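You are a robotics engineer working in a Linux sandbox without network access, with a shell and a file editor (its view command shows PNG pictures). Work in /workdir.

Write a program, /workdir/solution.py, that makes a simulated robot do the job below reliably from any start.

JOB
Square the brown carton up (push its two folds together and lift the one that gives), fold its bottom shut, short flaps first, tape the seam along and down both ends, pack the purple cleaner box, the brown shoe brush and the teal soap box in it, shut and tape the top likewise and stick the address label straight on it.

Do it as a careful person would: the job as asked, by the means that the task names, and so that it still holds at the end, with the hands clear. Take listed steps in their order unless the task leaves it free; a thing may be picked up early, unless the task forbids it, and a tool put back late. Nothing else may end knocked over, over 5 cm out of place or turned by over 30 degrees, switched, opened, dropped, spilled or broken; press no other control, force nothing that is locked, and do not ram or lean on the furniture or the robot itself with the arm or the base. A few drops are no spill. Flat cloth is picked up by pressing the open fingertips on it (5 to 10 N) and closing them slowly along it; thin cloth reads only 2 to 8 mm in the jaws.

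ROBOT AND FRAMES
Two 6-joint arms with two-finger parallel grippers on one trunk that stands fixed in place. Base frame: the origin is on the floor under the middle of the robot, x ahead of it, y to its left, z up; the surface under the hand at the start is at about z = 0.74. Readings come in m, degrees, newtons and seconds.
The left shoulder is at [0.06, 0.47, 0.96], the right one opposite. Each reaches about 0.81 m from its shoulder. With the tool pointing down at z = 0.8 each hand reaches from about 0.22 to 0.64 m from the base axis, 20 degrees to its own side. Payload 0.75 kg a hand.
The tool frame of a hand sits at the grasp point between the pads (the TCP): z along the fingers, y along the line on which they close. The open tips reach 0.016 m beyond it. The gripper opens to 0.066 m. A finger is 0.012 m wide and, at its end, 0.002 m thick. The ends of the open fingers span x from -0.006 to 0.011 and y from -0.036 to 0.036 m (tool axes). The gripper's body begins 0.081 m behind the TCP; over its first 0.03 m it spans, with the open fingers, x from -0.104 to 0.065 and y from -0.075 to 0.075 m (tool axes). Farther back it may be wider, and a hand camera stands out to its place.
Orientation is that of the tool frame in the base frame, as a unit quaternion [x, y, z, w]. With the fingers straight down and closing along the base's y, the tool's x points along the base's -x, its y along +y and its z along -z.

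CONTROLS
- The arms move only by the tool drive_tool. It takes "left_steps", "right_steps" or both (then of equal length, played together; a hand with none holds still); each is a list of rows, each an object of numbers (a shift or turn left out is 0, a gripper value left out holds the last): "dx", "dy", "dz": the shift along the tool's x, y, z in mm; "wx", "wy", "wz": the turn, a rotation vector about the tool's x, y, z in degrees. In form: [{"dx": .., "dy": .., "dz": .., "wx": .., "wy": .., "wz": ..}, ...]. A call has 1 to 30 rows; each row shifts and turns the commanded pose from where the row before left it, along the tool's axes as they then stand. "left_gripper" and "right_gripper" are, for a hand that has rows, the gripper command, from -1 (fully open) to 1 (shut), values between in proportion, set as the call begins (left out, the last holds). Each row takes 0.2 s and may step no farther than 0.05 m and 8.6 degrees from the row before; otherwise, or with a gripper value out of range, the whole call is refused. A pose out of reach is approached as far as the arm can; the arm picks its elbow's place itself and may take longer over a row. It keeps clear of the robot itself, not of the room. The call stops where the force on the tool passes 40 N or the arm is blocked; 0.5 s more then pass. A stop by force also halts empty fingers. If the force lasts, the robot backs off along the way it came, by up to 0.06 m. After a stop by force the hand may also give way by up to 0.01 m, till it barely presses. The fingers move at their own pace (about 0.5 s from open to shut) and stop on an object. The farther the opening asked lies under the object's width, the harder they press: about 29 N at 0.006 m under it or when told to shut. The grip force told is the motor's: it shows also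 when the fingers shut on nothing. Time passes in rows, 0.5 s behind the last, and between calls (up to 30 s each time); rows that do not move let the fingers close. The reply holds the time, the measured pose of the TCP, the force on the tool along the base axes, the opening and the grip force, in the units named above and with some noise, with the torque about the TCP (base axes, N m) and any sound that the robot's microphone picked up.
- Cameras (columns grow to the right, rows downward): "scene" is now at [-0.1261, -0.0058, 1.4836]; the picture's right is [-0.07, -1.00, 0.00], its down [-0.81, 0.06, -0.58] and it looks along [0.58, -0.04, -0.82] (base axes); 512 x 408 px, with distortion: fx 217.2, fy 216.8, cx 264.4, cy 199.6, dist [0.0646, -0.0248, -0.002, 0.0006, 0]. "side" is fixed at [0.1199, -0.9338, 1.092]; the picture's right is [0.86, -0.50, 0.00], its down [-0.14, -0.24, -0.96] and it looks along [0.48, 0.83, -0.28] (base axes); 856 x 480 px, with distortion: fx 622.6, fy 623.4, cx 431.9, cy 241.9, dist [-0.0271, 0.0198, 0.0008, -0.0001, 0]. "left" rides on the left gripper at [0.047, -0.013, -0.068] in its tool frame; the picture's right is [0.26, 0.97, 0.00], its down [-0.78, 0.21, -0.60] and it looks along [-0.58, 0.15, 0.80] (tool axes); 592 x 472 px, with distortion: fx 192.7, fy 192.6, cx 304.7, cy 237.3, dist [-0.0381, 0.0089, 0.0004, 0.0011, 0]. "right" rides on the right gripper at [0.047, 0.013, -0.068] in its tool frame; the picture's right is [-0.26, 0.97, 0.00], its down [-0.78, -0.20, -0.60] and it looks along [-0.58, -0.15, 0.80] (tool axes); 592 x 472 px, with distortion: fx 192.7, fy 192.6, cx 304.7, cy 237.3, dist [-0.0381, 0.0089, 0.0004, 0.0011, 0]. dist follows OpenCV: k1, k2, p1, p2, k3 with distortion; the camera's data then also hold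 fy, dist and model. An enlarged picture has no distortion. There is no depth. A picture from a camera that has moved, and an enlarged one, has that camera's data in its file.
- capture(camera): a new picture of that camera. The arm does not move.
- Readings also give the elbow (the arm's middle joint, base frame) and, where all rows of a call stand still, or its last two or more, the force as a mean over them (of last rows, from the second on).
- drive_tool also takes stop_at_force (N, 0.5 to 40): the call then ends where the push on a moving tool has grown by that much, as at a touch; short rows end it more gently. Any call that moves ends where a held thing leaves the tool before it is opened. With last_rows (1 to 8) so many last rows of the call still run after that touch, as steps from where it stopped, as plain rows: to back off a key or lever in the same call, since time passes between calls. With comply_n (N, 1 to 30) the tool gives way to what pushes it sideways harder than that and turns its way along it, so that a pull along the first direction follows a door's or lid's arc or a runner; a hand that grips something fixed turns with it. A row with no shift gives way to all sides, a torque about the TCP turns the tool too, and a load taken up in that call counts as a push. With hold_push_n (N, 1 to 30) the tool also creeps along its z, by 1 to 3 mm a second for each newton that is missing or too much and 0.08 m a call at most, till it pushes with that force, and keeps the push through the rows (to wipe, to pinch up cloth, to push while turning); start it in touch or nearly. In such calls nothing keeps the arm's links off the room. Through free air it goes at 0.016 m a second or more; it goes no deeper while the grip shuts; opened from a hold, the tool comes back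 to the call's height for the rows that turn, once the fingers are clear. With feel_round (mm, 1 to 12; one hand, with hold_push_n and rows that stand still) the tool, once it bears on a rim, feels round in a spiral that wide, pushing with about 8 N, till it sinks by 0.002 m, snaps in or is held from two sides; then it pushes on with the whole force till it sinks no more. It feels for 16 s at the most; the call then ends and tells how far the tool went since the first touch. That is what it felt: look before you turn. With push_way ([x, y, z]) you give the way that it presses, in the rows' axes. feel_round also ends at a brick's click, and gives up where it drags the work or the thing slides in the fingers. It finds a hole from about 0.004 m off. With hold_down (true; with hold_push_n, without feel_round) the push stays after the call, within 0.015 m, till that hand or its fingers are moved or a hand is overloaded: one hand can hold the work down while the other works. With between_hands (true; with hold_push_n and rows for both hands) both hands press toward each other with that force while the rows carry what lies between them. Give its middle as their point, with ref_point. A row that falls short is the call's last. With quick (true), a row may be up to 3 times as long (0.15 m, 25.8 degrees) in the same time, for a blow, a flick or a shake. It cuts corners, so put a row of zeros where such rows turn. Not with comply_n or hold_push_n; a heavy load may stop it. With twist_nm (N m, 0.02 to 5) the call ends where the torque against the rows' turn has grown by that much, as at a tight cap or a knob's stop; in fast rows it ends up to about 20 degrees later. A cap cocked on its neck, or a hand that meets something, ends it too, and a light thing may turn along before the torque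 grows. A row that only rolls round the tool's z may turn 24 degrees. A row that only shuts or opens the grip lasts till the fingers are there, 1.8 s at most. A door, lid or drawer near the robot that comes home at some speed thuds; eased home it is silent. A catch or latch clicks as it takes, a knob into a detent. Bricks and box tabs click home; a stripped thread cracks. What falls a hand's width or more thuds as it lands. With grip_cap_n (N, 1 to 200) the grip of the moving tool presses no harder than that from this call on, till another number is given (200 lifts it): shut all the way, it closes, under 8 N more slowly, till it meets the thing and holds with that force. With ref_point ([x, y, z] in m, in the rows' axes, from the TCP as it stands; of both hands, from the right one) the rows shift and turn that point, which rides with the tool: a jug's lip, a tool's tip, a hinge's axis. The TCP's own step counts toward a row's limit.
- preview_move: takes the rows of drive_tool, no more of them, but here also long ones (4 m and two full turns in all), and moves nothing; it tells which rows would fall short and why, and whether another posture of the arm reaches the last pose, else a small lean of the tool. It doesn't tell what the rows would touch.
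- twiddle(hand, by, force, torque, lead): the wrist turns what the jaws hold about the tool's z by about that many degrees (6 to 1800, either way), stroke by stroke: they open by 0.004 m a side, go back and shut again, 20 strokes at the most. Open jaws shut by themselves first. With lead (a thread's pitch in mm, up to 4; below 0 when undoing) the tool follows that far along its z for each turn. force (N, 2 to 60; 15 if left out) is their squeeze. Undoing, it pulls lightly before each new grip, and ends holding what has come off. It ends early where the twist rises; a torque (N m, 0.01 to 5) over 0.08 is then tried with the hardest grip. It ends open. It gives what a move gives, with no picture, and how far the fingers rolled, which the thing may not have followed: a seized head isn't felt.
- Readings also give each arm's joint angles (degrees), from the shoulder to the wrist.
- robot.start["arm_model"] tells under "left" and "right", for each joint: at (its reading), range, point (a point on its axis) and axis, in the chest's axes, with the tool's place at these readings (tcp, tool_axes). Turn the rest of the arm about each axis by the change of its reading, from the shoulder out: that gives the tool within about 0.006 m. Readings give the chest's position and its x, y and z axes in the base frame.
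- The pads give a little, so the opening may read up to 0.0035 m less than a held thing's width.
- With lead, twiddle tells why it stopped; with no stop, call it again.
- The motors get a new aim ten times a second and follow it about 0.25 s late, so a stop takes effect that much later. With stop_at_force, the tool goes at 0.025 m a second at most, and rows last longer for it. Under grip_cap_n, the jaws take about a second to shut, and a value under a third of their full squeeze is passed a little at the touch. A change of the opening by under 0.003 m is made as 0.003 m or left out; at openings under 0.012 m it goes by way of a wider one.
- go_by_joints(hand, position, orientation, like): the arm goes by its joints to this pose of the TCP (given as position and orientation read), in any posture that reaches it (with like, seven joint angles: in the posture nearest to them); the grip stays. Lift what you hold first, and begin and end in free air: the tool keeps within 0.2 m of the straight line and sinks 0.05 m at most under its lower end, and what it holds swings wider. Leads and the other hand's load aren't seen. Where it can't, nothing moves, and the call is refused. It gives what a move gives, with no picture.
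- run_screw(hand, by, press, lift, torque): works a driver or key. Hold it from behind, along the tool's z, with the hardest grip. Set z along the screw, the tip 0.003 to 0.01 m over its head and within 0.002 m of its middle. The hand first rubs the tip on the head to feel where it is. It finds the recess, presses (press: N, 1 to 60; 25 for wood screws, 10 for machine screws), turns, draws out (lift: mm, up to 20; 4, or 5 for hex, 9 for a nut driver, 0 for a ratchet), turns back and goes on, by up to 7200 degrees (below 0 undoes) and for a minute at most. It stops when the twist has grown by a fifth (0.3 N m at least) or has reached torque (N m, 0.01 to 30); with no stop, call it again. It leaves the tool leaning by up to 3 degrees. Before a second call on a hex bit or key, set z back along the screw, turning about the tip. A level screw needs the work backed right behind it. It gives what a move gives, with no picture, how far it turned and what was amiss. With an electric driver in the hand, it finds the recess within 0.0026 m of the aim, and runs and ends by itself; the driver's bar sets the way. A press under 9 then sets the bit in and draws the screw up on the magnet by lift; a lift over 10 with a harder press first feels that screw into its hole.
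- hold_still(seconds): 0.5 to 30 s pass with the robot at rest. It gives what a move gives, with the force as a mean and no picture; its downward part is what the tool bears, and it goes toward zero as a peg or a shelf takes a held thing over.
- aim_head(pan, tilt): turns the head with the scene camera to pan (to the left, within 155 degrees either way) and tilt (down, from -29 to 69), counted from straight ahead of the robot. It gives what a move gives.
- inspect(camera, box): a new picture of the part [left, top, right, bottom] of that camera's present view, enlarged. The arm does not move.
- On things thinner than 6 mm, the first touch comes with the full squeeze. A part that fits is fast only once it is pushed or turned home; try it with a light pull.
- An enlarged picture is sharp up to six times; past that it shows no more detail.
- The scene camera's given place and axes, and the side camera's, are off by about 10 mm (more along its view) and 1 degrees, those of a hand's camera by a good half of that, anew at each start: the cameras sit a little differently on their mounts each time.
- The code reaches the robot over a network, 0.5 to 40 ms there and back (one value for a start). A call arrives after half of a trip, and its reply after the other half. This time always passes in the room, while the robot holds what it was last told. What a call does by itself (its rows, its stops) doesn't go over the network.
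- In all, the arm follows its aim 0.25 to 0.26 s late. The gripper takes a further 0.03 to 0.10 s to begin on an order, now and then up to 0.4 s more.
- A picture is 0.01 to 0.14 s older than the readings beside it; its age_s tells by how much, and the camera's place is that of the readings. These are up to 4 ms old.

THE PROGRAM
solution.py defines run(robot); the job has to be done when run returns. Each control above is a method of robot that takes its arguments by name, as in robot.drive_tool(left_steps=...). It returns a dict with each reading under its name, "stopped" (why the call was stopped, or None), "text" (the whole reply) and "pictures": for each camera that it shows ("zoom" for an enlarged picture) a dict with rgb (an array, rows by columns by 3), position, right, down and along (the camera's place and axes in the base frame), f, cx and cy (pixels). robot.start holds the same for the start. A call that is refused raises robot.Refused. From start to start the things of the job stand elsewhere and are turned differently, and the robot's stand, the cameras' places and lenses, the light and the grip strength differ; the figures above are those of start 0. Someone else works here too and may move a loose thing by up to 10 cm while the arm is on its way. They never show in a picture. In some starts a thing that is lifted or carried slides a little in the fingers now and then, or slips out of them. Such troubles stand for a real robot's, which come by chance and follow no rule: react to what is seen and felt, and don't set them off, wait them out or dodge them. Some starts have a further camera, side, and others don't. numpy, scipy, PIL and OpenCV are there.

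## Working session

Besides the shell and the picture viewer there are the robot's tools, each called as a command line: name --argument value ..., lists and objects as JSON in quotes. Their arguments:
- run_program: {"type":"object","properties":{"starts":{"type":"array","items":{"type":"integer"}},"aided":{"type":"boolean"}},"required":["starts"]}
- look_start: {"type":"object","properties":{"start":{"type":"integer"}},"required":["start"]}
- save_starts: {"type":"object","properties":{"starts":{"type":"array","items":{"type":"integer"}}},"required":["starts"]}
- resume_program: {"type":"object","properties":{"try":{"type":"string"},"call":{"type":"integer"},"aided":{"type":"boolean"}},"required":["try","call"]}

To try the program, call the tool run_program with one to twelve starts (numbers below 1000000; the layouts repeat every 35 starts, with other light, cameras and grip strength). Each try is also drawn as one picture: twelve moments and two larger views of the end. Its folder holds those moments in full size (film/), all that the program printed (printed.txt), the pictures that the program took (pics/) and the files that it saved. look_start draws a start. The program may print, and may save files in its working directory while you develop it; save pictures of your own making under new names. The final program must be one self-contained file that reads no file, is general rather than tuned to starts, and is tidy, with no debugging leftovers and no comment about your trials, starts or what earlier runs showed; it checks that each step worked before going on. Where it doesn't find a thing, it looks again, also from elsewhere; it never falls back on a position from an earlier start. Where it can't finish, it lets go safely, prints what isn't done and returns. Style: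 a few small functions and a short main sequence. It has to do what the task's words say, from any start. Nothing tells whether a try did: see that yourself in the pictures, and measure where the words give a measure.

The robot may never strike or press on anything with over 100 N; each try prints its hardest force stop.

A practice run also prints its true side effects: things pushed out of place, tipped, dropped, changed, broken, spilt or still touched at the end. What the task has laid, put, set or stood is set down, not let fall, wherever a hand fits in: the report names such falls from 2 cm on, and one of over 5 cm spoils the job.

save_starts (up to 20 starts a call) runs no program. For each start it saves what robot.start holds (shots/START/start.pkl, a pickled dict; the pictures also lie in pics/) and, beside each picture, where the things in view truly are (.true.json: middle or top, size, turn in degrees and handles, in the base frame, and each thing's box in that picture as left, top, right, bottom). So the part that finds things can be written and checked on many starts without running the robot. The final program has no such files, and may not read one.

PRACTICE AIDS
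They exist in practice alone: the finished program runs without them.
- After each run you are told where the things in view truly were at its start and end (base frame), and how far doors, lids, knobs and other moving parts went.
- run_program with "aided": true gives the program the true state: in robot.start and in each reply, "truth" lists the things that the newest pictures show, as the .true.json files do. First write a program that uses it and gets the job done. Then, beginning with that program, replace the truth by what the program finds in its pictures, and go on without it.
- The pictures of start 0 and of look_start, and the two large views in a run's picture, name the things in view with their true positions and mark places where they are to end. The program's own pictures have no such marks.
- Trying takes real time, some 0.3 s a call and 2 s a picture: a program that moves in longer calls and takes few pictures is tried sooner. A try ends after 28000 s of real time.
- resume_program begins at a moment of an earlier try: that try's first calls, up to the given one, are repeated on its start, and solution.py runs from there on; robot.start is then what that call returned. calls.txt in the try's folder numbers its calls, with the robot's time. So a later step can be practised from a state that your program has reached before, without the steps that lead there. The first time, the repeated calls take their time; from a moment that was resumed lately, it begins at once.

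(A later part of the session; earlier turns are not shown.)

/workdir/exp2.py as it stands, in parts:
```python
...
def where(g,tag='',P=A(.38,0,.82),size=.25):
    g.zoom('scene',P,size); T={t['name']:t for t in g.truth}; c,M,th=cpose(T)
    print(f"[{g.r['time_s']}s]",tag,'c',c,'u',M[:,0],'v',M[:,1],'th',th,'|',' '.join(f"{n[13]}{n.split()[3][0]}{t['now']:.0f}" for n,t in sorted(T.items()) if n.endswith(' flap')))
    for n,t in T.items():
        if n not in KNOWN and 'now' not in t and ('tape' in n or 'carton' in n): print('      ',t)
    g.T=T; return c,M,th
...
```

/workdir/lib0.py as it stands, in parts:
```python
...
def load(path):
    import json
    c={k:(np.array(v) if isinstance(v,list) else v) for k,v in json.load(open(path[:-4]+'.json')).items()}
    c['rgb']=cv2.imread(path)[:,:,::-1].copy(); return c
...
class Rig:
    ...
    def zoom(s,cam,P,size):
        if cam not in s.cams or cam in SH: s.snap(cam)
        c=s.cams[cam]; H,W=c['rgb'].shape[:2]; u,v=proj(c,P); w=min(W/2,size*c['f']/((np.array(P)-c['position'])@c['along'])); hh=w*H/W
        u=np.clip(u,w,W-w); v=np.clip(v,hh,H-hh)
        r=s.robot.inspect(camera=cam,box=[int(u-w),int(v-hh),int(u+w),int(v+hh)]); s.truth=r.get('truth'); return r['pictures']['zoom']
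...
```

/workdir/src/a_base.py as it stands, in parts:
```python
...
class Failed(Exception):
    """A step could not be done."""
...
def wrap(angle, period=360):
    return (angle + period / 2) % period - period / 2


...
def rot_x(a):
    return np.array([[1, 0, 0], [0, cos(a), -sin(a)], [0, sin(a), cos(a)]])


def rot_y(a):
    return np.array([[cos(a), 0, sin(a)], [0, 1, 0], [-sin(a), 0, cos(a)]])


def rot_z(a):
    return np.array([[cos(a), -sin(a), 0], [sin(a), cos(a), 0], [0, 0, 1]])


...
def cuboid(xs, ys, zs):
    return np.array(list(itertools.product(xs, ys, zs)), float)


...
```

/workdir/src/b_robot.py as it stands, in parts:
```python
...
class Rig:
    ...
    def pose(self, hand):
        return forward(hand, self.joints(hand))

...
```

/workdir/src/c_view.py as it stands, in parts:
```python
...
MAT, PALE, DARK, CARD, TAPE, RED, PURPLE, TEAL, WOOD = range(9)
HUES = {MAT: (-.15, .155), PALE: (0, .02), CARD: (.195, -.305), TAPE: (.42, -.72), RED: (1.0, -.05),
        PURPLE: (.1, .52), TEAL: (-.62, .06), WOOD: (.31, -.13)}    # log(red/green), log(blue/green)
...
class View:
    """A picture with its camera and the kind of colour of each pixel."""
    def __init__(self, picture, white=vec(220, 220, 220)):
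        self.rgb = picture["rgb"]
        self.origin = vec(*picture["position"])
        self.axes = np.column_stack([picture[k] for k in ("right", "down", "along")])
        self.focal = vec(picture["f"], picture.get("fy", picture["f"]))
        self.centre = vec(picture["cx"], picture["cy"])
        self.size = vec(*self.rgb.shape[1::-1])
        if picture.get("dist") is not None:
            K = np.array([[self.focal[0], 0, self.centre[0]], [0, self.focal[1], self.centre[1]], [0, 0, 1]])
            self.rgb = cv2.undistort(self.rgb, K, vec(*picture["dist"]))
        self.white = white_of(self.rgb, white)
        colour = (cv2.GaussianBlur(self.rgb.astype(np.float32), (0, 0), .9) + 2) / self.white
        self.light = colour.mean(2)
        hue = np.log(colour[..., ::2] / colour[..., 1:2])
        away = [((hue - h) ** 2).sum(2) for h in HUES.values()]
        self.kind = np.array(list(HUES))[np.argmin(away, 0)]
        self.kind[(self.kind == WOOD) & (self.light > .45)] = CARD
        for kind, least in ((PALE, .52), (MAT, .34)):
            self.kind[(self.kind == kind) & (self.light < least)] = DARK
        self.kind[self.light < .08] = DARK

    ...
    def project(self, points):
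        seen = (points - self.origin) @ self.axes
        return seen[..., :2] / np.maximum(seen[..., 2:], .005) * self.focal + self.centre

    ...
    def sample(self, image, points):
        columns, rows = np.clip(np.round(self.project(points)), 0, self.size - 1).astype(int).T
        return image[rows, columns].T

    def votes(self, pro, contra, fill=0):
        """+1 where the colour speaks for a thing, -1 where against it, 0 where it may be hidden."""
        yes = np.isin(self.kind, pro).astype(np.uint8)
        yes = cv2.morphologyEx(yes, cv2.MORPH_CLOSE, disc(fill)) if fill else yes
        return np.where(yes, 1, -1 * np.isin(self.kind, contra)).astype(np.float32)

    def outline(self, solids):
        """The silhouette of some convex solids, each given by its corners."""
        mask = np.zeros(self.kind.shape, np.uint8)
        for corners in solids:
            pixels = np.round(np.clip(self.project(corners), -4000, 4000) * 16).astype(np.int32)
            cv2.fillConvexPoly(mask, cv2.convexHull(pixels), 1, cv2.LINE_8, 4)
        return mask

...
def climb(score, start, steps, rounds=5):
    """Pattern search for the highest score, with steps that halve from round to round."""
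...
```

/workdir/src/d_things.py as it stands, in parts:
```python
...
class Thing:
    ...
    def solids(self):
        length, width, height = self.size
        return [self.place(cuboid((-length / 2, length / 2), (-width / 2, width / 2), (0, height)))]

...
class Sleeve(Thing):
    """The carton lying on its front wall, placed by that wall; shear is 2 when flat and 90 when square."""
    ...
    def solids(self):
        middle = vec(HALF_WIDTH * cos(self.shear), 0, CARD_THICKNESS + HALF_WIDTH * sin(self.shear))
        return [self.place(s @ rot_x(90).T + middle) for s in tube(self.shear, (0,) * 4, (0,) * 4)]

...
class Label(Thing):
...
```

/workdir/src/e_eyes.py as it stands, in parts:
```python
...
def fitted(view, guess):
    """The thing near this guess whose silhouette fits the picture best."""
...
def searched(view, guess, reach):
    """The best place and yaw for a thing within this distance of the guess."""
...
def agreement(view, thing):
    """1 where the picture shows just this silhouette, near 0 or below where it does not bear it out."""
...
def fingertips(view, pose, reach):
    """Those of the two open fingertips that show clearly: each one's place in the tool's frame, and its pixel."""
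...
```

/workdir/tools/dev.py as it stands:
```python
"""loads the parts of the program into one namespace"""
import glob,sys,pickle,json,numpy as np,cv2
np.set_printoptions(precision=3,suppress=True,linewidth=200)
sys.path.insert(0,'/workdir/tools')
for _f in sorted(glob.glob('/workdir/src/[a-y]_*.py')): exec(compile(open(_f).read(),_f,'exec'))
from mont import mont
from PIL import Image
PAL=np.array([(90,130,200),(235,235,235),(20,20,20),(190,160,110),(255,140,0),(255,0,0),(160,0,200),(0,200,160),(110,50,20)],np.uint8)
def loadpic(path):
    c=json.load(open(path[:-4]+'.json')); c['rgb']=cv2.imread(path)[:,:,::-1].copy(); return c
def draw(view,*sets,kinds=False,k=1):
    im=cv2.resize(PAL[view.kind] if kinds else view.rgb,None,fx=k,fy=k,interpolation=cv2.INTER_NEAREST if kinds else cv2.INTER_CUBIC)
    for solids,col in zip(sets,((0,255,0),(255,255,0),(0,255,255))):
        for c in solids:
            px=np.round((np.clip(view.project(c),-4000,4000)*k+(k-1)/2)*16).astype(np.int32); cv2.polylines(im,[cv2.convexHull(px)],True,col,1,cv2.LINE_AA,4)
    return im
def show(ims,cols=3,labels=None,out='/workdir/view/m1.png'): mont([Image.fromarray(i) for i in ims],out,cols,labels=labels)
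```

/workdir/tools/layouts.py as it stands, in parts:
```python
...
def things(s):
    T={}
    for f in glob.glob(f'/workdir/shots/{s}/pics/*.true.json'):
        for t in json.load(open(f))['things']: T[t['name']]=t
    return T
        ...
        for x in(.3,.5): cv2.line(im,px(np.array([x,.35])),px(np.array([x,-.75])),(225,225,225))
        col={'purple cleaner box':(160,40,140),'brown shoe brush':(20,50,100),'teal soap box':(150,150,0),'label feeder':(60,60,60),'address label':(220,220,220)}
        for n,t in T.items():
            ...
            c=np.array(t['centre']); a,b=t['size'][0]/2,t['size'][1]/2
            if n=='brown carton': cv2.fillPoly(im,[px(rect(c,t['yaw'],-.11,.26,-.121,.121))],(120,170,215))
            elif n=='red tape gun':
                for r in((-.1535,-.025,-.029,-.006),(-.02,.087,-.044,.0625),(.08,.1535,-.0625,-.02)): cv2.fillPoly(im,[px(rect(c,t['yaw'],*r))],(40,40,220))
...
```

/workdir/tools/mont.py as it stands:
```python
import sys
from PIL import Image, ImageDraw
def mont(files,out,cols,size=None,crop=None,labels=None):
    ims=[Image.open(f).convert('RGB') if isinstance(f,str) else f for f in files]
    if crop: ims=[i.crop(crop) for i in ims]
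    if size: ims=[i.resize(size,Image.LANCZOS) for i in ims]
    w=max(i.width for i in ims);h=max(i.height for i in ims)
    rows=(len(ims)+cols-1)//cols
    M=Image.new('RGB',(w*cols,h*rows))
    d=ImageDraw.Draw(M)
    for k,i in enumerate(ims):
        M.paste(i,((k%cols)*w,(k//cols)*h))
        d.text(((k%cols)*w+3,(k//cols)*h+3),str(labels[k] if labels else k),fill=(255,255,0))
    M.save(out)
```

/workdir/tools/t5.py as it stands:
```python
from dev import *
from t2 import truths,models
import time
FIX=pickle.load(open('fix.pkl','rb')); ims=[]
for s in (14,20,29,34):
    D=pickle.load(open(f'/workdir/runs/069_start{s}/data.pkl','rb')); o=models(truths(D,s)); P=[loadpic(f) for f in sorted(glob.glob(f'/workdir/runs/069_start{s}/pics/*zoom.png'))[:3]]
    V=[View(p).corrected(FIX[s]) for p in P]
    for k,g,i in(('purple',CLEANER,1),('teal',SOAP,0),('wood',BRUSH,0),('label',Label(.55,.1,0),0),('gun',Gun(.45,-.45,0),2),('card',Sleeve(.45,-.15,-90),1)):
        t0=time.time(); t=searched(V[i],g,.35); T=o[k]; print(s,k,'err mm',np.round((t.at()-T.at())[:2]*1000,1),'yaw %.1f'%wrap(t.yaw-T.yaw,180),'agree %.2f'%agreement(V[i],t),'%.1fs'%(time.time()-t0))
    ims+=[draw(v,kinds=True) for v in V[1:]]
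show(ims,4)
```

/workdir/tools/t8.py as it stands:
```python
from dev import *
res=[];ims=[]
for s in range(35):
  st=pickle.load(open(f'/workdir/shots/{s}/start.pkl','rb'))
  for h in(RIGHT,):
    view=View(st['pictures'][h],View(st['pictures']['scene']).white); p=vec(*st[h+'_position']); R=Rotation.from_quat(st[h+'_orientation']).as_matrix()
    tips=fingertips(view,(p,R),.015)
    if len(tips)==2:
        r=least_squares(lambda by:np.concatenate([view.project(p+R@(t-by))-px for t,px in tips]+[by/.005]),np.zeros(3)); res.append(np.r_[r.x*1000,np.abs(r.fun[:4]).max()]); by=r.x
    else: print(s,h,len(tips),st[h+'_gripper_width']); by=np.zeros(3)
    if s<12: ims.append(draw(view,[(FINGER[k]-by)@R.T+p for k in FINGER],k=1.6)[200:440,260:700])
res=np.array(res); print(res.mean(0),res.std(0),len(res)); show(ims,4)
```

View /workdir/view/m1.png

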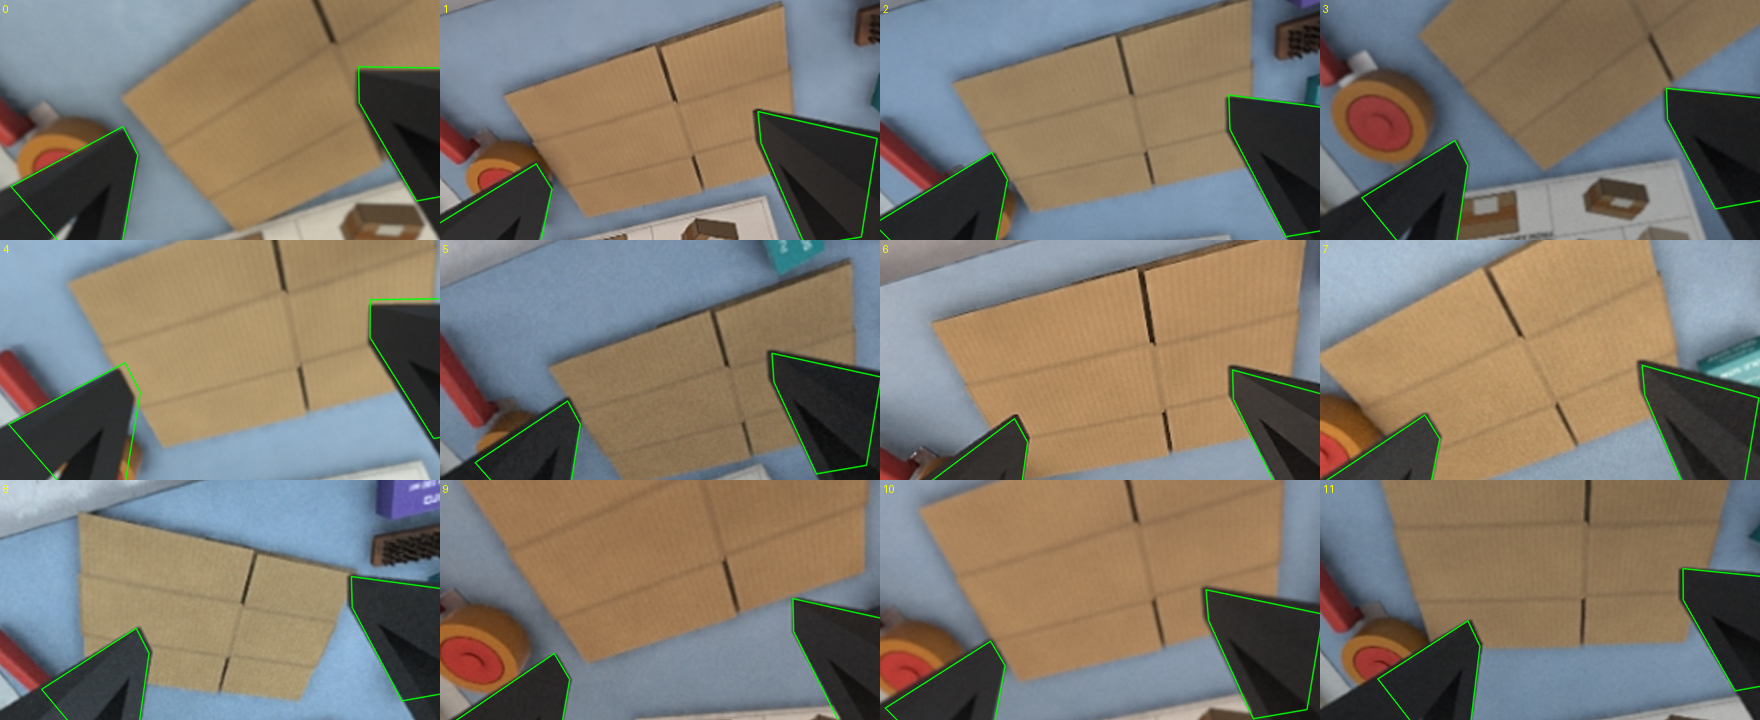

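```bash
cd /workdir && cat >> src/e_eyes.py <<'E'


def gun_in_tool(sag, skew, *shift):
    """The gun's pose in the tool's frame, once it has sagged about the jaws' axis and slewed between them."""
    axes = rot_y(-sag) @ rot_x(180) @ rot_z(-skew)
    return vec(*shift) - axes @ GUN_GRIP, axes


def held_gun(view, pose):
    """The place of the roller and the gun's axes in the tool's frame, as the hand's camera shows them."""
    red = view.votes((RED,), (MAT, PALE, DARK, CARD, TAPE))
    whole = view.votes((RED, TAPE), (MAT, PALE))

    def parts(values, *solids):
        p, R = gun_in_tool(*values)
        return [(solid @ R.T + p) @ pose[1].T + pose[0] for solid in solids]

    def score(values):
        return view.score(red, parts(values, HANDLE, HUB)) + .3 * view.score(whole, parts(values, ROLL))

    rough = max(itertools.product(range(0, 61, 10), (-5, 5, 15), (-.02, 0, .02), (0,), (0,)), key=score)
    best = climb(score, rough, (4, 3, .004, .002, .004))
    if view.score(red, parts(best, HANDLE, HUB)) < .6 * view.outline(parts(best, HANDLE, HUB)).sum():
        raise Failed("the tape gun does not sit right in the hand")
    p, R = gun_in_tool(*best)
    return p + R @ ROLLER, R
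E
cd tools && cat > t9.py <<'E'
from dev import *
import time
st=pickle.load(open(f'/workdir/shots/5/start.pkl','rb')); h=RIGHT; white=View(st['pictures']['scene']).white
view=View(st['pictures'][h],white); p=vec(*st[h+'_position']); R=Rotation.from_quat(st[h+'_orientation']).as_matrix()
tips=fingertips(view,(p,R),.015); by=least_squares(lambda by:np.concatenate([view.project(p+R@(t-by))-px for t,px in tips]+[by/.005]),np.zeros(3)).x; print(by)
O,AX=R.T@(view.origin-p)+by,R.T@view.axes; ims=[]
for f in sorted(glob.glob('/workdir/runs/064_start5/pics/*right.png')):
    v=View(loadpic(f),white); v.origin,v.axes=O,AX; t0=time.time()
    try: r,G=held_gun(v,(np.zeros(3),np.eye(3)))
    except Failed as e: print(f[-14:],e); ims.append(draw(v,kinds=True,k=.5)); continue
    print(f[-14:],r,'beta %.1f skew %.1f'%(math.degrees(math.atan2(G[2,0],G[0,0])),math.degrees(math.asin(G[1,0]))),'grip',r+G@(GUN_GRIP-ROLLER),'%.1fs'%(time.time()-t0))
    ims.append(draw(v,[(s-ROLLER)@G.T+r for s in(HANDLE,HUB,ROLL)],kinds=True,k=.5))
show(ims,6)
E
python t9.py
```

```text
[ 0.006  0.001 -0.001]
/508_right.png [0.189 0.019 0.016] beta 5.5 skew -4.6 grip [-0.004  0.002 -0.001] 0.1s
/510_right.png [0.179 0.009 0.096] beta 22.0 skew -5.0 grip [-0.001 -0.007  0.025] 0.1s
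/512_right.png [0.18  0.01  0.097] beta 21.5 skew -4.6 grip [-0.001 -0.008  0.028] 0.1s
/515_right.png [0.174 0.033 0.091] beta 26.8 skew 0.7 grip [ 0.002 -0.002  0.007] 0.1s
/519_right.png [0.178 0.036 0.082] beta 23.2 skew 1.6 grip [ 0.002 -0.002  0.009] 0.1s
/521_right.png [0.179 0.036 0.081] beta 22.2 skew 1.6 grip [ 0.002 -0.002  0.011] 0.1s
/523_right.png [0.175 0.033 0.099] beta 29.0 skew 0.5 grip [ 0.006 -0.001  0.008] 0.1s
/528_right.png [0.177 0.014 0.101] beta 29.2 skew -5.2 grip [ 0.007 -0.001  0.008] 0.1s
/530_right.png [0.178 0.011 0.103] beta 29.5 skew -6.1 grip [ 0.008 -0.001  0.009] 0.1s
/533_right.png [0.183 0.035 0.089] beta 24.5 skew 1.2 grip [ 0.008 -0.002  0.012] 0.1s
/535_right.png [0.18  0.036 0.091] beta 26.0 skew 1.2 grip [ 0.008 -0.001  0.009] 0.1s
/539_right.png [0.166 0.073 0.117] beta 33.0 skew 10.8 grip [0.012 0.004 0.02 ] 0.1s
/542_right.png [0.173 0.075 0.088] beta 25.5 skew 11.6 grip [0.008 0.004 0.012] 0.1s
/544_right.png [0.171 0.079 0.085] beta 25.0 skew 13.1 grip [0.008 0.004 0.011] 0.1s
/547_right.png [0.169 0.084 0.088] beta 26.0 skew 14.4 grip [0.009 0.005 0.012] 0.1s
/550_right.png [0.176 0.074 0.066] beta 20.2 skew 12.0 grip [0.006 0.002 0.005] 0.1s
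/555_right.png [0.175 0.03  0.104] beta 30.0 skew -0.2 grip [ 0.008 -0.002  0.009] 0.1s
/557_right.png [0.203 0.047 0.039] beta 14.0 skew 3.3 grip [ 0.019  0.003 -0.004] 0.1s
/560_right.png [0.195 0.015 0.199] beta 23.2 skew -1.1 grip [ 0.018 -0.014  0.126] 0.1s
```

View /workdir/view/m1.png

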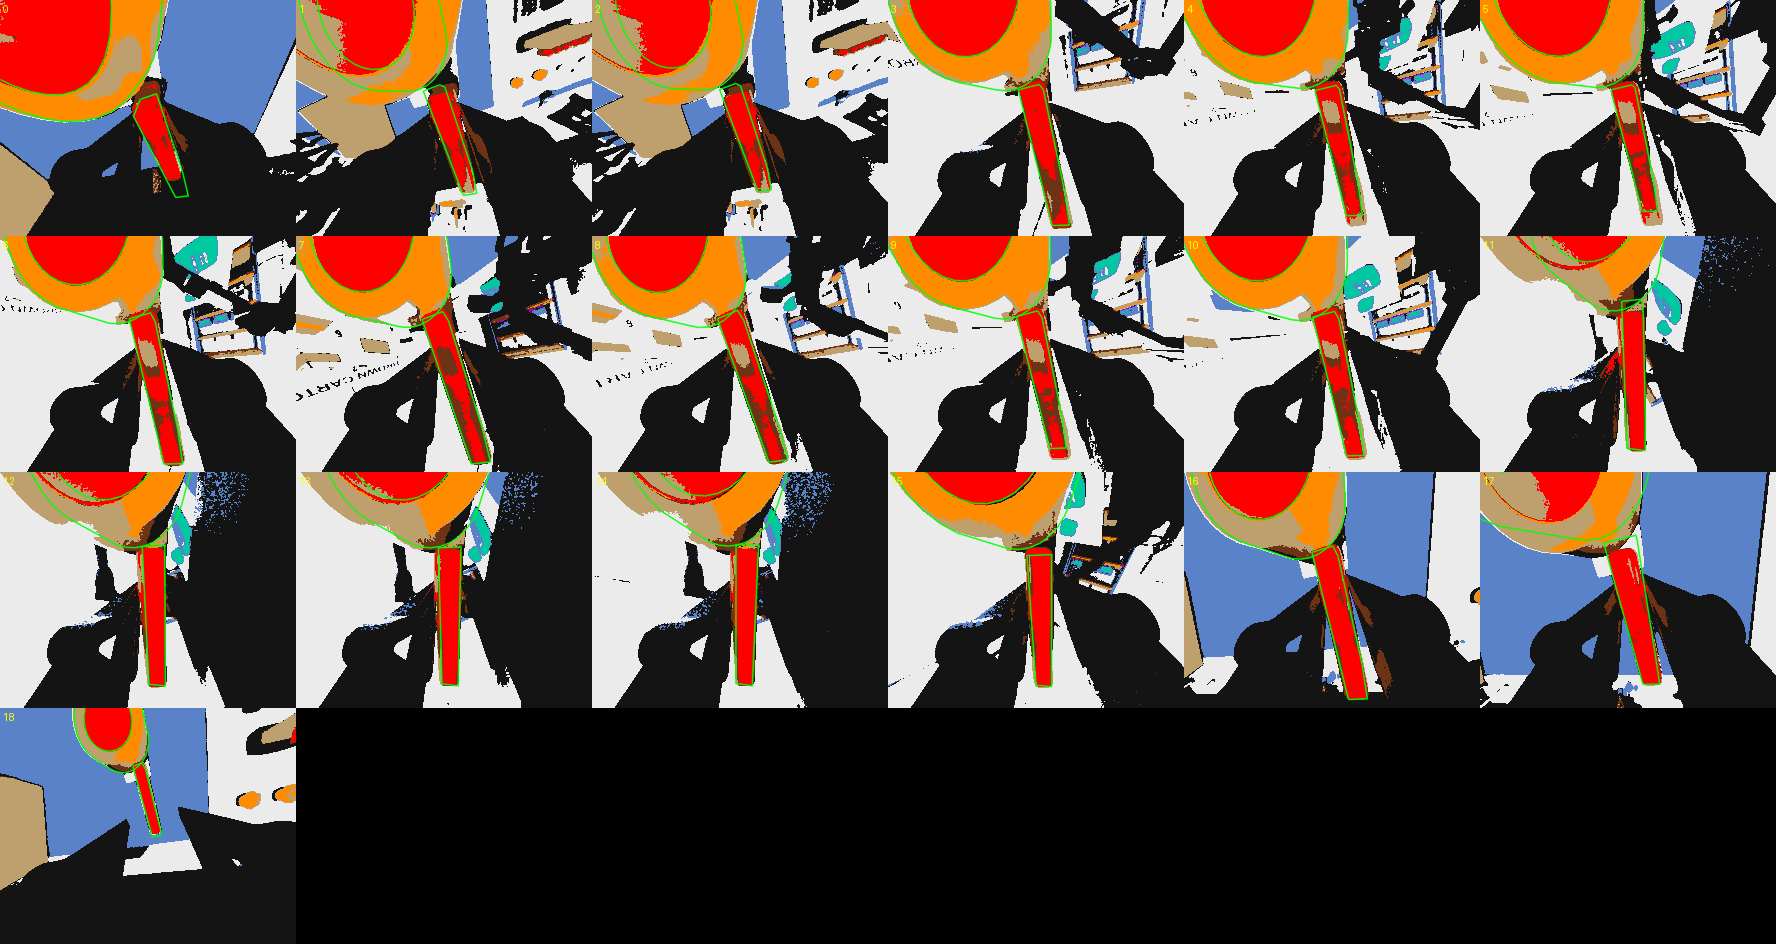

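```bash
cd /workdir && python - <<'E'
p='src/c_view.py'; s=open(p).read()
s=s.replace("""        hue = np.log(colour[..., ::2] / colour[..., 1:2])
        away = [((hue - h) ** 2).sum(2) for h in HUES.values()]""","""        self.hue = np.log(colour[..., ::2] / colour[..., 1:2])
        away = [((self.hue - h) ** 2).sum(2) for h in HUES.values()]""")
open(p,'w').write(s)
p='src/e_eyes.py'; s=open(p).read()
s=s.replace("""    red = view.votes((RED,), (MAT, PALE, DARK, CARD, TAPE))
    whole = view.votes((RED, TAPE), (MAT, PALE))
""","""    reddish = (view.hue[..., 0] > .2) & (view.hue.sum(2) > .17) & (view.light > .06)
    red = np.where(reddish, 1, -1).astype(np.float32)
    whole = np.maximum(red, view.votes((TAPE,), (MAT, PALE)))
""")
open(p,'w').write(s)
E
cd tools && sed -i 's/    ims.append(draw(v,\[(s-ROLLER)/    v.kind[(v.hue[...,0]>.2)\&(v.hue.sum(2)>.17)\&(v.light>.06)]=PURPLE; ims.append(draw(v,[(s-ROLLER)/' t9.py && python t9.py
```

```text
[ 0.006  0.001 -0.001]
/508_right.png [0.19  0.023 0.005] beta 2.0 skew -3.1 grip [-0.003  0.001  0.001] 0.1s
/510_right.png [0.19  0.035 0.024] beta 6.2 skew 0.8 grip [-0.    -0.001  0.005] 0.1s
/512_right.png [0.186 0.031 0.04 ] beta 12.5 skew -0.7 grip [-0.002  0.     0.   ] 0.1s
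/515_right.png [0.173 0.032 0.093] beta 27.5 skew 0.1 grip [ 0.002 -0.001  0.006] 0.1s
/519_right.png [0.175 0.035 0.087] beta 25.8 skew 0.9 grip [ 0.002 -0.001  0.006] 0.1s
/521_right.png [0.175 0.036 0.085] beta 25.5 skew 1.1 grip [ 0.002 -0.001  0.005] 0.1s
/523_right.png [0.174 0.033 0.1  ] beta 29.5 skew 0.3 grip [ 0.006 -0.001  0.008] 0.1s
/528_right.png [0.177 0.014 0.102] beta 29.5 skew -5.4 grip [ 0.007 -0.001  0.008] 0.1s
/530_right.png [0.175 0.01  0.106] beta 31.0 skew -6.5 grip [ 0.008 -0.001  0.008] 0.1s
/533_right.png [0.172 0.037 0.097] beta 31.0 skew 1.0 grip [0.008 0.001 0.   ] 0.1s
/535_right.png [0.178 0.031 0.098] beta 28.0 skew 0.1 grip [ 0.009 -0.002  0.009] 0.1s
/539_right.png [0.175 0.066 0.082] beta 24.2 skew 9.9 grip [0.007 0.001 0.009] 0.1s
/542_right.png [0.173 0.068 0.084] beta 25.0 skew 10.5 grip [0.007 0.    0.009] 0.1s
/544_right.png [0.171 0.073 0.086] beta 25.2 skew 12.4 grip [0.007 0.    0.011] 0.1s
/547_right.png [0.172 0.081 0.063] beta 20.0 skew 14.3 grip [0.005 0.002 0.004] 0.1s
/550_right.png [0.175 0.077 0.062] beta 19.8 skew 12.9 grip [0.005 0.002 0.003] 0.1s
/555_right.png [0.175 0.03  0.102] beta 30.0 skew -0.2 grip [ 0.008 -0.002  0.008] 0.1s
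/557_right.png [0.185 0.031 0.078] beta 22.0 skew -0.2 grip [ 0.007 -0.001  0.008] 0.1s
/560_right.png [0.195 0.014 0.201] beta 24.0 skew -1.5 grip [ 0.018 -0.014  0.125] 0.1s
```

```bash
cd /workdir && python - <<'E'
p='src/e_eyes.py'; s=open(p).read()
s=s.replace("""    rough = max(itertools.product(range(0, 61, 10), (-5, 5, 15), (-.02, 0, .02), (0,), (0,)), key=score)
    best = climb(score, rough, (4, 3, .004, .002, .004))
""","""    rough = sorted(itertools.product(range(0, 61, 5), (-5, 3, 11), (-.01, .005, .02), (0,), (.006,)), key=score)
    best = max((climb(score, start, (2, 2, .003, .001, .002)) for start in rough[-4:]), key=score)
""")
open(p,'w').write(s)
E
cd tools && python t9.py
```

```text
[ 0.006  0.001 -0.001]
/508_right.png [ 0.192  0.024 -0.004] beta -2.1 skew -3.0 grip [-0.001  0.001  0.005] 0.3s
/510_right.png [0.189 0.029 0.033] beta 8.8 skew -0.8 grip [-0.001 -0.001  0.006] 0.2s
/512_right.png [0.189 0.03  0.032] beta 8.8 skew -0.8 grip [-0.001 -0.     0.005] 0.2s
/515_right.png [0.173 0.032 0.093] beta 27.6 skew 0.2 grip [ 0.002 -0.001  0.006] 0.2s
/519_right.png [0.175 0.035 0.087] beta 25.8 skew 1.0 grip [ 0.002 -0.001  0.005] 0.2s
/521_right.png [0.175 0.035 0.086] beta 25.5 skew 1.0 grip [ 0.002 -0.001  0.006] 0.2s
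/523_right.png [0.174 0.034 0.098] beta 29.1 skew 0.6 grip [ 0.006 -0.001  0.007] 0.2s
/528_right.png [0.176 0.011 0.105] beta 30.4 skew -6.0 grip [ 0.008 -0.002  0.009] 0.2s
/530_right.png [0.176 0.011 0.103] beta 30.0 skew -6.0 grip [ 0.007 -0.001  0.008] 0.2s
/533_right.png [0.179 0.034 0.094] beta 27.4 skew 0.8 grip [ 0.008 -0.001  0.008] 0.2s
/535_right.png [0.179 0.034 0.094] beta 27.4 skew 0.8 grip [ 0.008 -0.001  0.008] 0.2s
/539_right.png [0.173 0.062 0.094] beta 27.0 skew 9.0 grip [ 0.008 -0.     0.012] 0.2s
/542_right.png [0.173 0.064 0.092] beta 26.4 skew 9.5 grip [ 0.008 -0.     0.012] 0.2s
/544_right.png [0.17  0.072 0.091] beta 26.5 skew 12.0 grip [0.007 0.    0.012] 0.2s
/547_right.png [0.169 0.073 0.091] beta 26.5 skew 12.2 grip [0.007 0.    0.012] 0.2s
/550_right.png [0.175 0.07  0.077] beta 23.0 skew 11.0 grip [0.006 0.001 0.008] 0.2s
/555_right.png [0.174 0.029 0.105] beta 30.5 skew -0.5 grip [ 0.008 -0.002  0.01 ] 0.2s
/557_right.png [0.184 0.031 0.079] beta 22.8 skew 0.0 grip [ 0.006 -0.002  0.007] 0.2s
/560_right.png [0.192 0.015 0.201] beta 25.0 skew -1.2 grip [ 0.017 -0.014  0.122] 0.4s
```

```bash
cd /workdir
cd tools && cat > mk_layouts.py <<'E'
from dev import *
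from layouts import things
def front_edge(view):
    xs=np.arange(.12,.45,.003); P=cuboid(xs,np.arange(-.5,.1,.02),(TABLE,))
    level=np.percentile(view.sample(view.light,P).reshape(len(xs),-1),25,axis=1)
    return xs[4:][np.argmax(level[4:]-level[:-4])]-.006
L={}
for s in range(35):
    T=things(s); st=pickle.load(open(f'/workdir/shots/{s}/start.pkl','rb')); v=View(st['pictures']['scene']); o={}
    e=front_edge(v); o['edge']=min((.23,.28,.33),key=lambda x:abs(x-e))
    if 'brown carton' in T: t=T['brown carton']; o['card']=Sleeve(*t['centre'][:2],t['yaw'])
    else: o['card']=searched(v,Sleeve(.45,-.15,-90),.3)
    for g,n in((CLEANER,'purple cleaner box'),(SOAP,'teal soap box'),(BRUSH,'brown shoe brush')): t=T[n]; o[g.name]=replace(g,x=t['centre'][0],y=t['centre'][1],yaw=t['yaw'])
    t=T['address label']; o['label']=Label(*t['centre'][:2],wrap(t['yaw']+90,180))
    if 'red tape gun' in T: t=T['red tape gun']; o['gun']=Gun(*t['centre'][:2],t['yaw']); m=''
    else:
        c=[(agreement(w,g),g) for w in (v,View(st['pictures']['right'],v.white)) for g in [searched(w,Gun(.45,-.48,0),.25)]]; a,o['gun']=max(c,key=lambda x:x[0]); m='%.2f'%a
    ys=np.arange(0,.4,.005); k=v.sample(v.kind,cuboid((o['edge']+.01,),ys,(TABLE,))); o['y0']=ys[np.where(k==MAT)[0].max()] if (k==MAT).any() else -1
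    L[s]=o; l,g,c=o['label'],o['gun'],o['card']
    print(s,'X0 %.2f (%.3f) Y0 %.2f | label dx %.3f y %.2f yaw %.0f | card dx %.2f y %.2f %.0f | gun dx %.2f y %.2f %.0f'%(o['edge'],e,o['y0'],l.x-.045-o['edge'],l.y,l.yaw,c.x-o['edge'],c.y,c.yaw,g.x-o['edge'],g.y,g.yaw),m)
pickle.dump({s:{k:(type(v).__name__,v.__dict__) if isinstance(v,Thing) else v for k,v in o.items()} for s,o in L.items()},open('layouts.pkl','wb'))
E
python mk_layouts.py
```

```text
0 X0 0.23 (0.243) Y0 -1.00 | label dx 0.325 y 0.02 yaw 1 | card dx 0.29 y -0.20 -77 | gun dx 0.24 y -0.58 11 
1 X0 0.23 (0.246) Y0 0.29 | label dx 0.288 y 0.17 yaw 13 | card dx 0.22 y -0.05 -87 | gun dx 0.20 y -0.38 15 0.56
2 X0 0.23 (0.249) Y0 0.24 | label dx 0.243 y 0.16 yaw -3 | card dx 0.22 y -0.07 -89 | gun dx 0.28 y -0.41 15 0.55
3 X0 0.23 (0.243) Y0 0.12 | label dx 0.271 y 0.04 yaw 10 | card dx 0.19 y -0.17 -69 | gun dx 0.21 y -0.56 6 0.58
4 X0 0.23 (0.246) Y0 -1.00 | label dx 0.276 y 0.05 yaw -18 | card dx 0.21 y -0.17 -88 | gun dx 0.29 y -0.53 0 0.44
5 X0 0.28 (0.255) Y0 0.29 | label dx 0.270 y 0.17 yaw -4 | card dx 0.19 y -0.00 -88 | gun dx 0.16 y -0.33 -3 0.45
6 X0 0.33 (0.339) Y0 0.18 | label dx 0.244 y 0.08 yaw 0 | card dx 0.17 y -0.12 -90 | gun dx 0.25 y -0.50 24 0.69
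7 X0 0.28 (0.258) Y0 0.25 | label dx 0.242 y 0.12 yaw 4 | card dx 0.15 y -0.10 -79 | gun dx 0.14 y -0.43 11 
8 X0 0.23 (0.243) Y0 0.29 | label dx 0.277 y 0.17 yaw 15 | card dx 0.23 y -0.09 -116 | gun dx 0.25 y -0.41 12 0.29
9 X0 0.23 (0.237) Y0 0.23 | label dx 0.265 y 0.04 yaw 16 | card dx 0.15 y -0.15 -82 | gun dx 0.22 y -0.52 14 
10 X0 0.23 (0.213) Y0 0.21 | label dx 0.261 y 0.08 yaw 0 | card dx 0.18 y -0.13 -92 | gun dx 0.22 y -0.53 10 
11 X0 0.23 (0.216) Y0 0.29 | label dx 0.285 y 0.19 yaw 11 | card dx 0.20 y -0.06 -101 | gun dx 0.22 y -0.37 -2 0.62
12 X0 0.33 (0.309) Y0 0.24 | label dx 0.211 y 0.13 yaw 0 | card dx 0.16 y -0.10 -90 | gun dx 0.19 y -0.48 10 0.62
13 X0 0.23 (0.225) Y0 0.20 | label dx 0.280 y 0.07 yaw 17 | card dx 0.20 y -0.14 -74 | gun dx 0.19 y -0.46 8 0.68
14 X0 0.23 (0.243) Y0 0.11 | label dx 0.306 y -0.01 yaw -9 | card dx 0.20 y -0.29 -112 | gun dx 0.25 y -0.59 20 
15 X0 0.23 (0.246) Y0 -1.00 | label dx 0.298 y 0.19 yaw 5 | card dx 0.21 y -0.06 -97 | gun dx 0.18 y -0.39 -1 0.67
16 X0 0.23 (0.246) Y0 -1.00 | label dx 0.261 y 0.03 yaw 0 | card dx 0.21 y -0.20 -90 | gun dx 0.22 y -0.58 10 
17 X0 0.23 (0.246) Y0 0.23 | label dx 0.269 y 0.14 yaw 3 | card dx 0.22 y -0.09 -89 | gun dx 0.26 y -0.43 13 
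18 X0 0.23 (0.231) Y0 0.25 | label dx 0.269 y 0.15 yaw -1 | card dx 0.17 y -0.12 -82 | gun dx 0.20 y -0.43 2 0.47
19 X0 0.28 (0.261) Y0 0.14 | label dx 0.211 y 0.03 yaw 0 | card dx 0.16 y -0.20 -90 | gun dx 0.17 y -0.59 8 0.48
20 X0 0.23 (0.243) Y0 0.18 | label dx 0.279 y 0.05 yaw 17 | card dx 0.27 y -0.19 -98 | gun dx 0.22 y -0.54 11 0.57
21 X0 0.23 (0.252) Y0 0.10 | label dx 0.271 y 0.14 yaw -18 | card dx 0.19 y -0.06 -104 | gun dx 0.18 y -0.47 4 0.82
22 X0 0.23 (0.246) Y0 -1.00 | label dx 0.270 y 0.01 yaw 1 | card dx 0.19 y -0.25 -94 | gun dx 0.31 y -0.66 9 0.54
23 X0 0.23 (0.216) Y0 0.20 | label dx 0.272 y 0.10 yaw -20 | card dx 0.21 y -0.16 -123 | gun dx 0.28 y -0.54 24 0.89
24 X0 0.28 (0.297) Y0 0.25 | label dx 0.261 y 0.13 yaw 0 | card dx 0.22 y -0.08 -90 | gun dx 0.22 y -0.46 11 0.55
25 X0 0.23 (0.243) Y0 -1.00 | label dx 0.261 y 0.08 yaw 0 | card dx 0.21 y -0.15 -92 | gun dx 0.21 y -0.53 10 0.48
26 X0 0.28 (0.273) Y0 0.25 | label dx 0.265 y 0.16 yaw -21 | card dx 0.21 y -0.11 -98 | gun dx 0.20 y -0.46 22 0.40
27 X0 0.23 (0.237) Y0 0.29 | label dx 0.291 y 0.18 yaw 12 | card dx 0.20 y -0.01 -108 | gun dx 0.20 y -0.38 -2 0.70
28 X0 0.28 (0.285) Y0 0.20 | label dx 0.261 y 0.03 yaw 0 | card dx 0.20 y -0.15 -91 | gun dx 0.20 y -0.57 9 0.70
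29 X0 0.28 (0.291) Y0 0.16 | label dx 0.242 y 0.03 yaw 1 | card dx 0.23 y -0.14 -92 | gun dx 0.20 y -0.50 14 
30 X0 0.23 (0.246) Y0 -1.00 | label dx 0.261 y 0.03 yaw 0 | card dx 0.21 y -0.20 -90 | gun dx 0.22 y -0.58 10 
31 X0 0.28 (0.294) Y0 0.14 | label dx 0.275 y 0.04 yaw -17 | card dx 0.21 y -0.23 -102 | gun dx 0.25 y -0.61 -1 0.75
32 X0 0.28 (0.279) Y0 0.16 | label dx 0.283 y 0.06 yaw -13 | card dx 0.19 y -0.23 -80 | gun dx 0.27 y -0.67 6 0.86
33 X0 0.23 (0.237) Y0 0.18 | label dx 0.261 y 0.08 yaw 0 | card dx 0.22 y -0.13 -105 | gun dx 0.21 y -0.54 10 0.53
34 X0 0.23 (0.240) Y0 0.18 | label dx 0.288 y -0.02 yaw 2 | card dx 0.17 y -0.14 -84 | gun dx 0.20 y -0.52 18 
```

```bash
cd /workdir/tools && python - <<'E'
from dev import *
ims=[]
for f,b in((sorted(glob.glob('/workdir/runs/064_start5/pics/*zoom.png'))[-1],Box(.355,-.031,-24.7,legs=False,near=90,far=90,left=90,right=90)),(sorted(glob.glob('/workdir/runs/058_start5/pics/*zoom.png'))[0],Box(.389,-.099,-30,near=90,far=90,left=90,right=90))):
    v=View(loadpic(f)); t=fitted(v,b); print(t.x,t.y,t.yaw,agreement(v,t),v.white)
    ims+=[draw(v,t.solids()),draw(v,kinds=True)]
    for P in(t.at(0,0,t.top),t.at(0,.05,t.top),t.at(-.114,0,t.top-.02),t.at(-.114,.05,t.top-.02)): print(v.sample(v.hue,P[None]).T,v.sample(v.light,P[None]))
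show(ims,4)
E
```

```text
0.36924999999999997 -0.031 -23.0125 -1.0 [242.49 237.12 231.4 ]
[[ 0.36  -0.644]] [0.541]
[[ 0.174 -0.298]] [0.596]
[[ 0.343 -0.381]] [0.339]
[[ 0.192 -0.297]] [0.355]
0.4422500000000001 -0.05549999999999993 -17.25 0.8073697047939314 [237.18 232.56 226.2 ]
[[ 0.356 -0.644]] [0.613]
[[ 0.18 -0.28]] [0.687]
[[ 0.385 -0.546]] [0.362]
[[ 0.206 -0.296]] [0.371]
```

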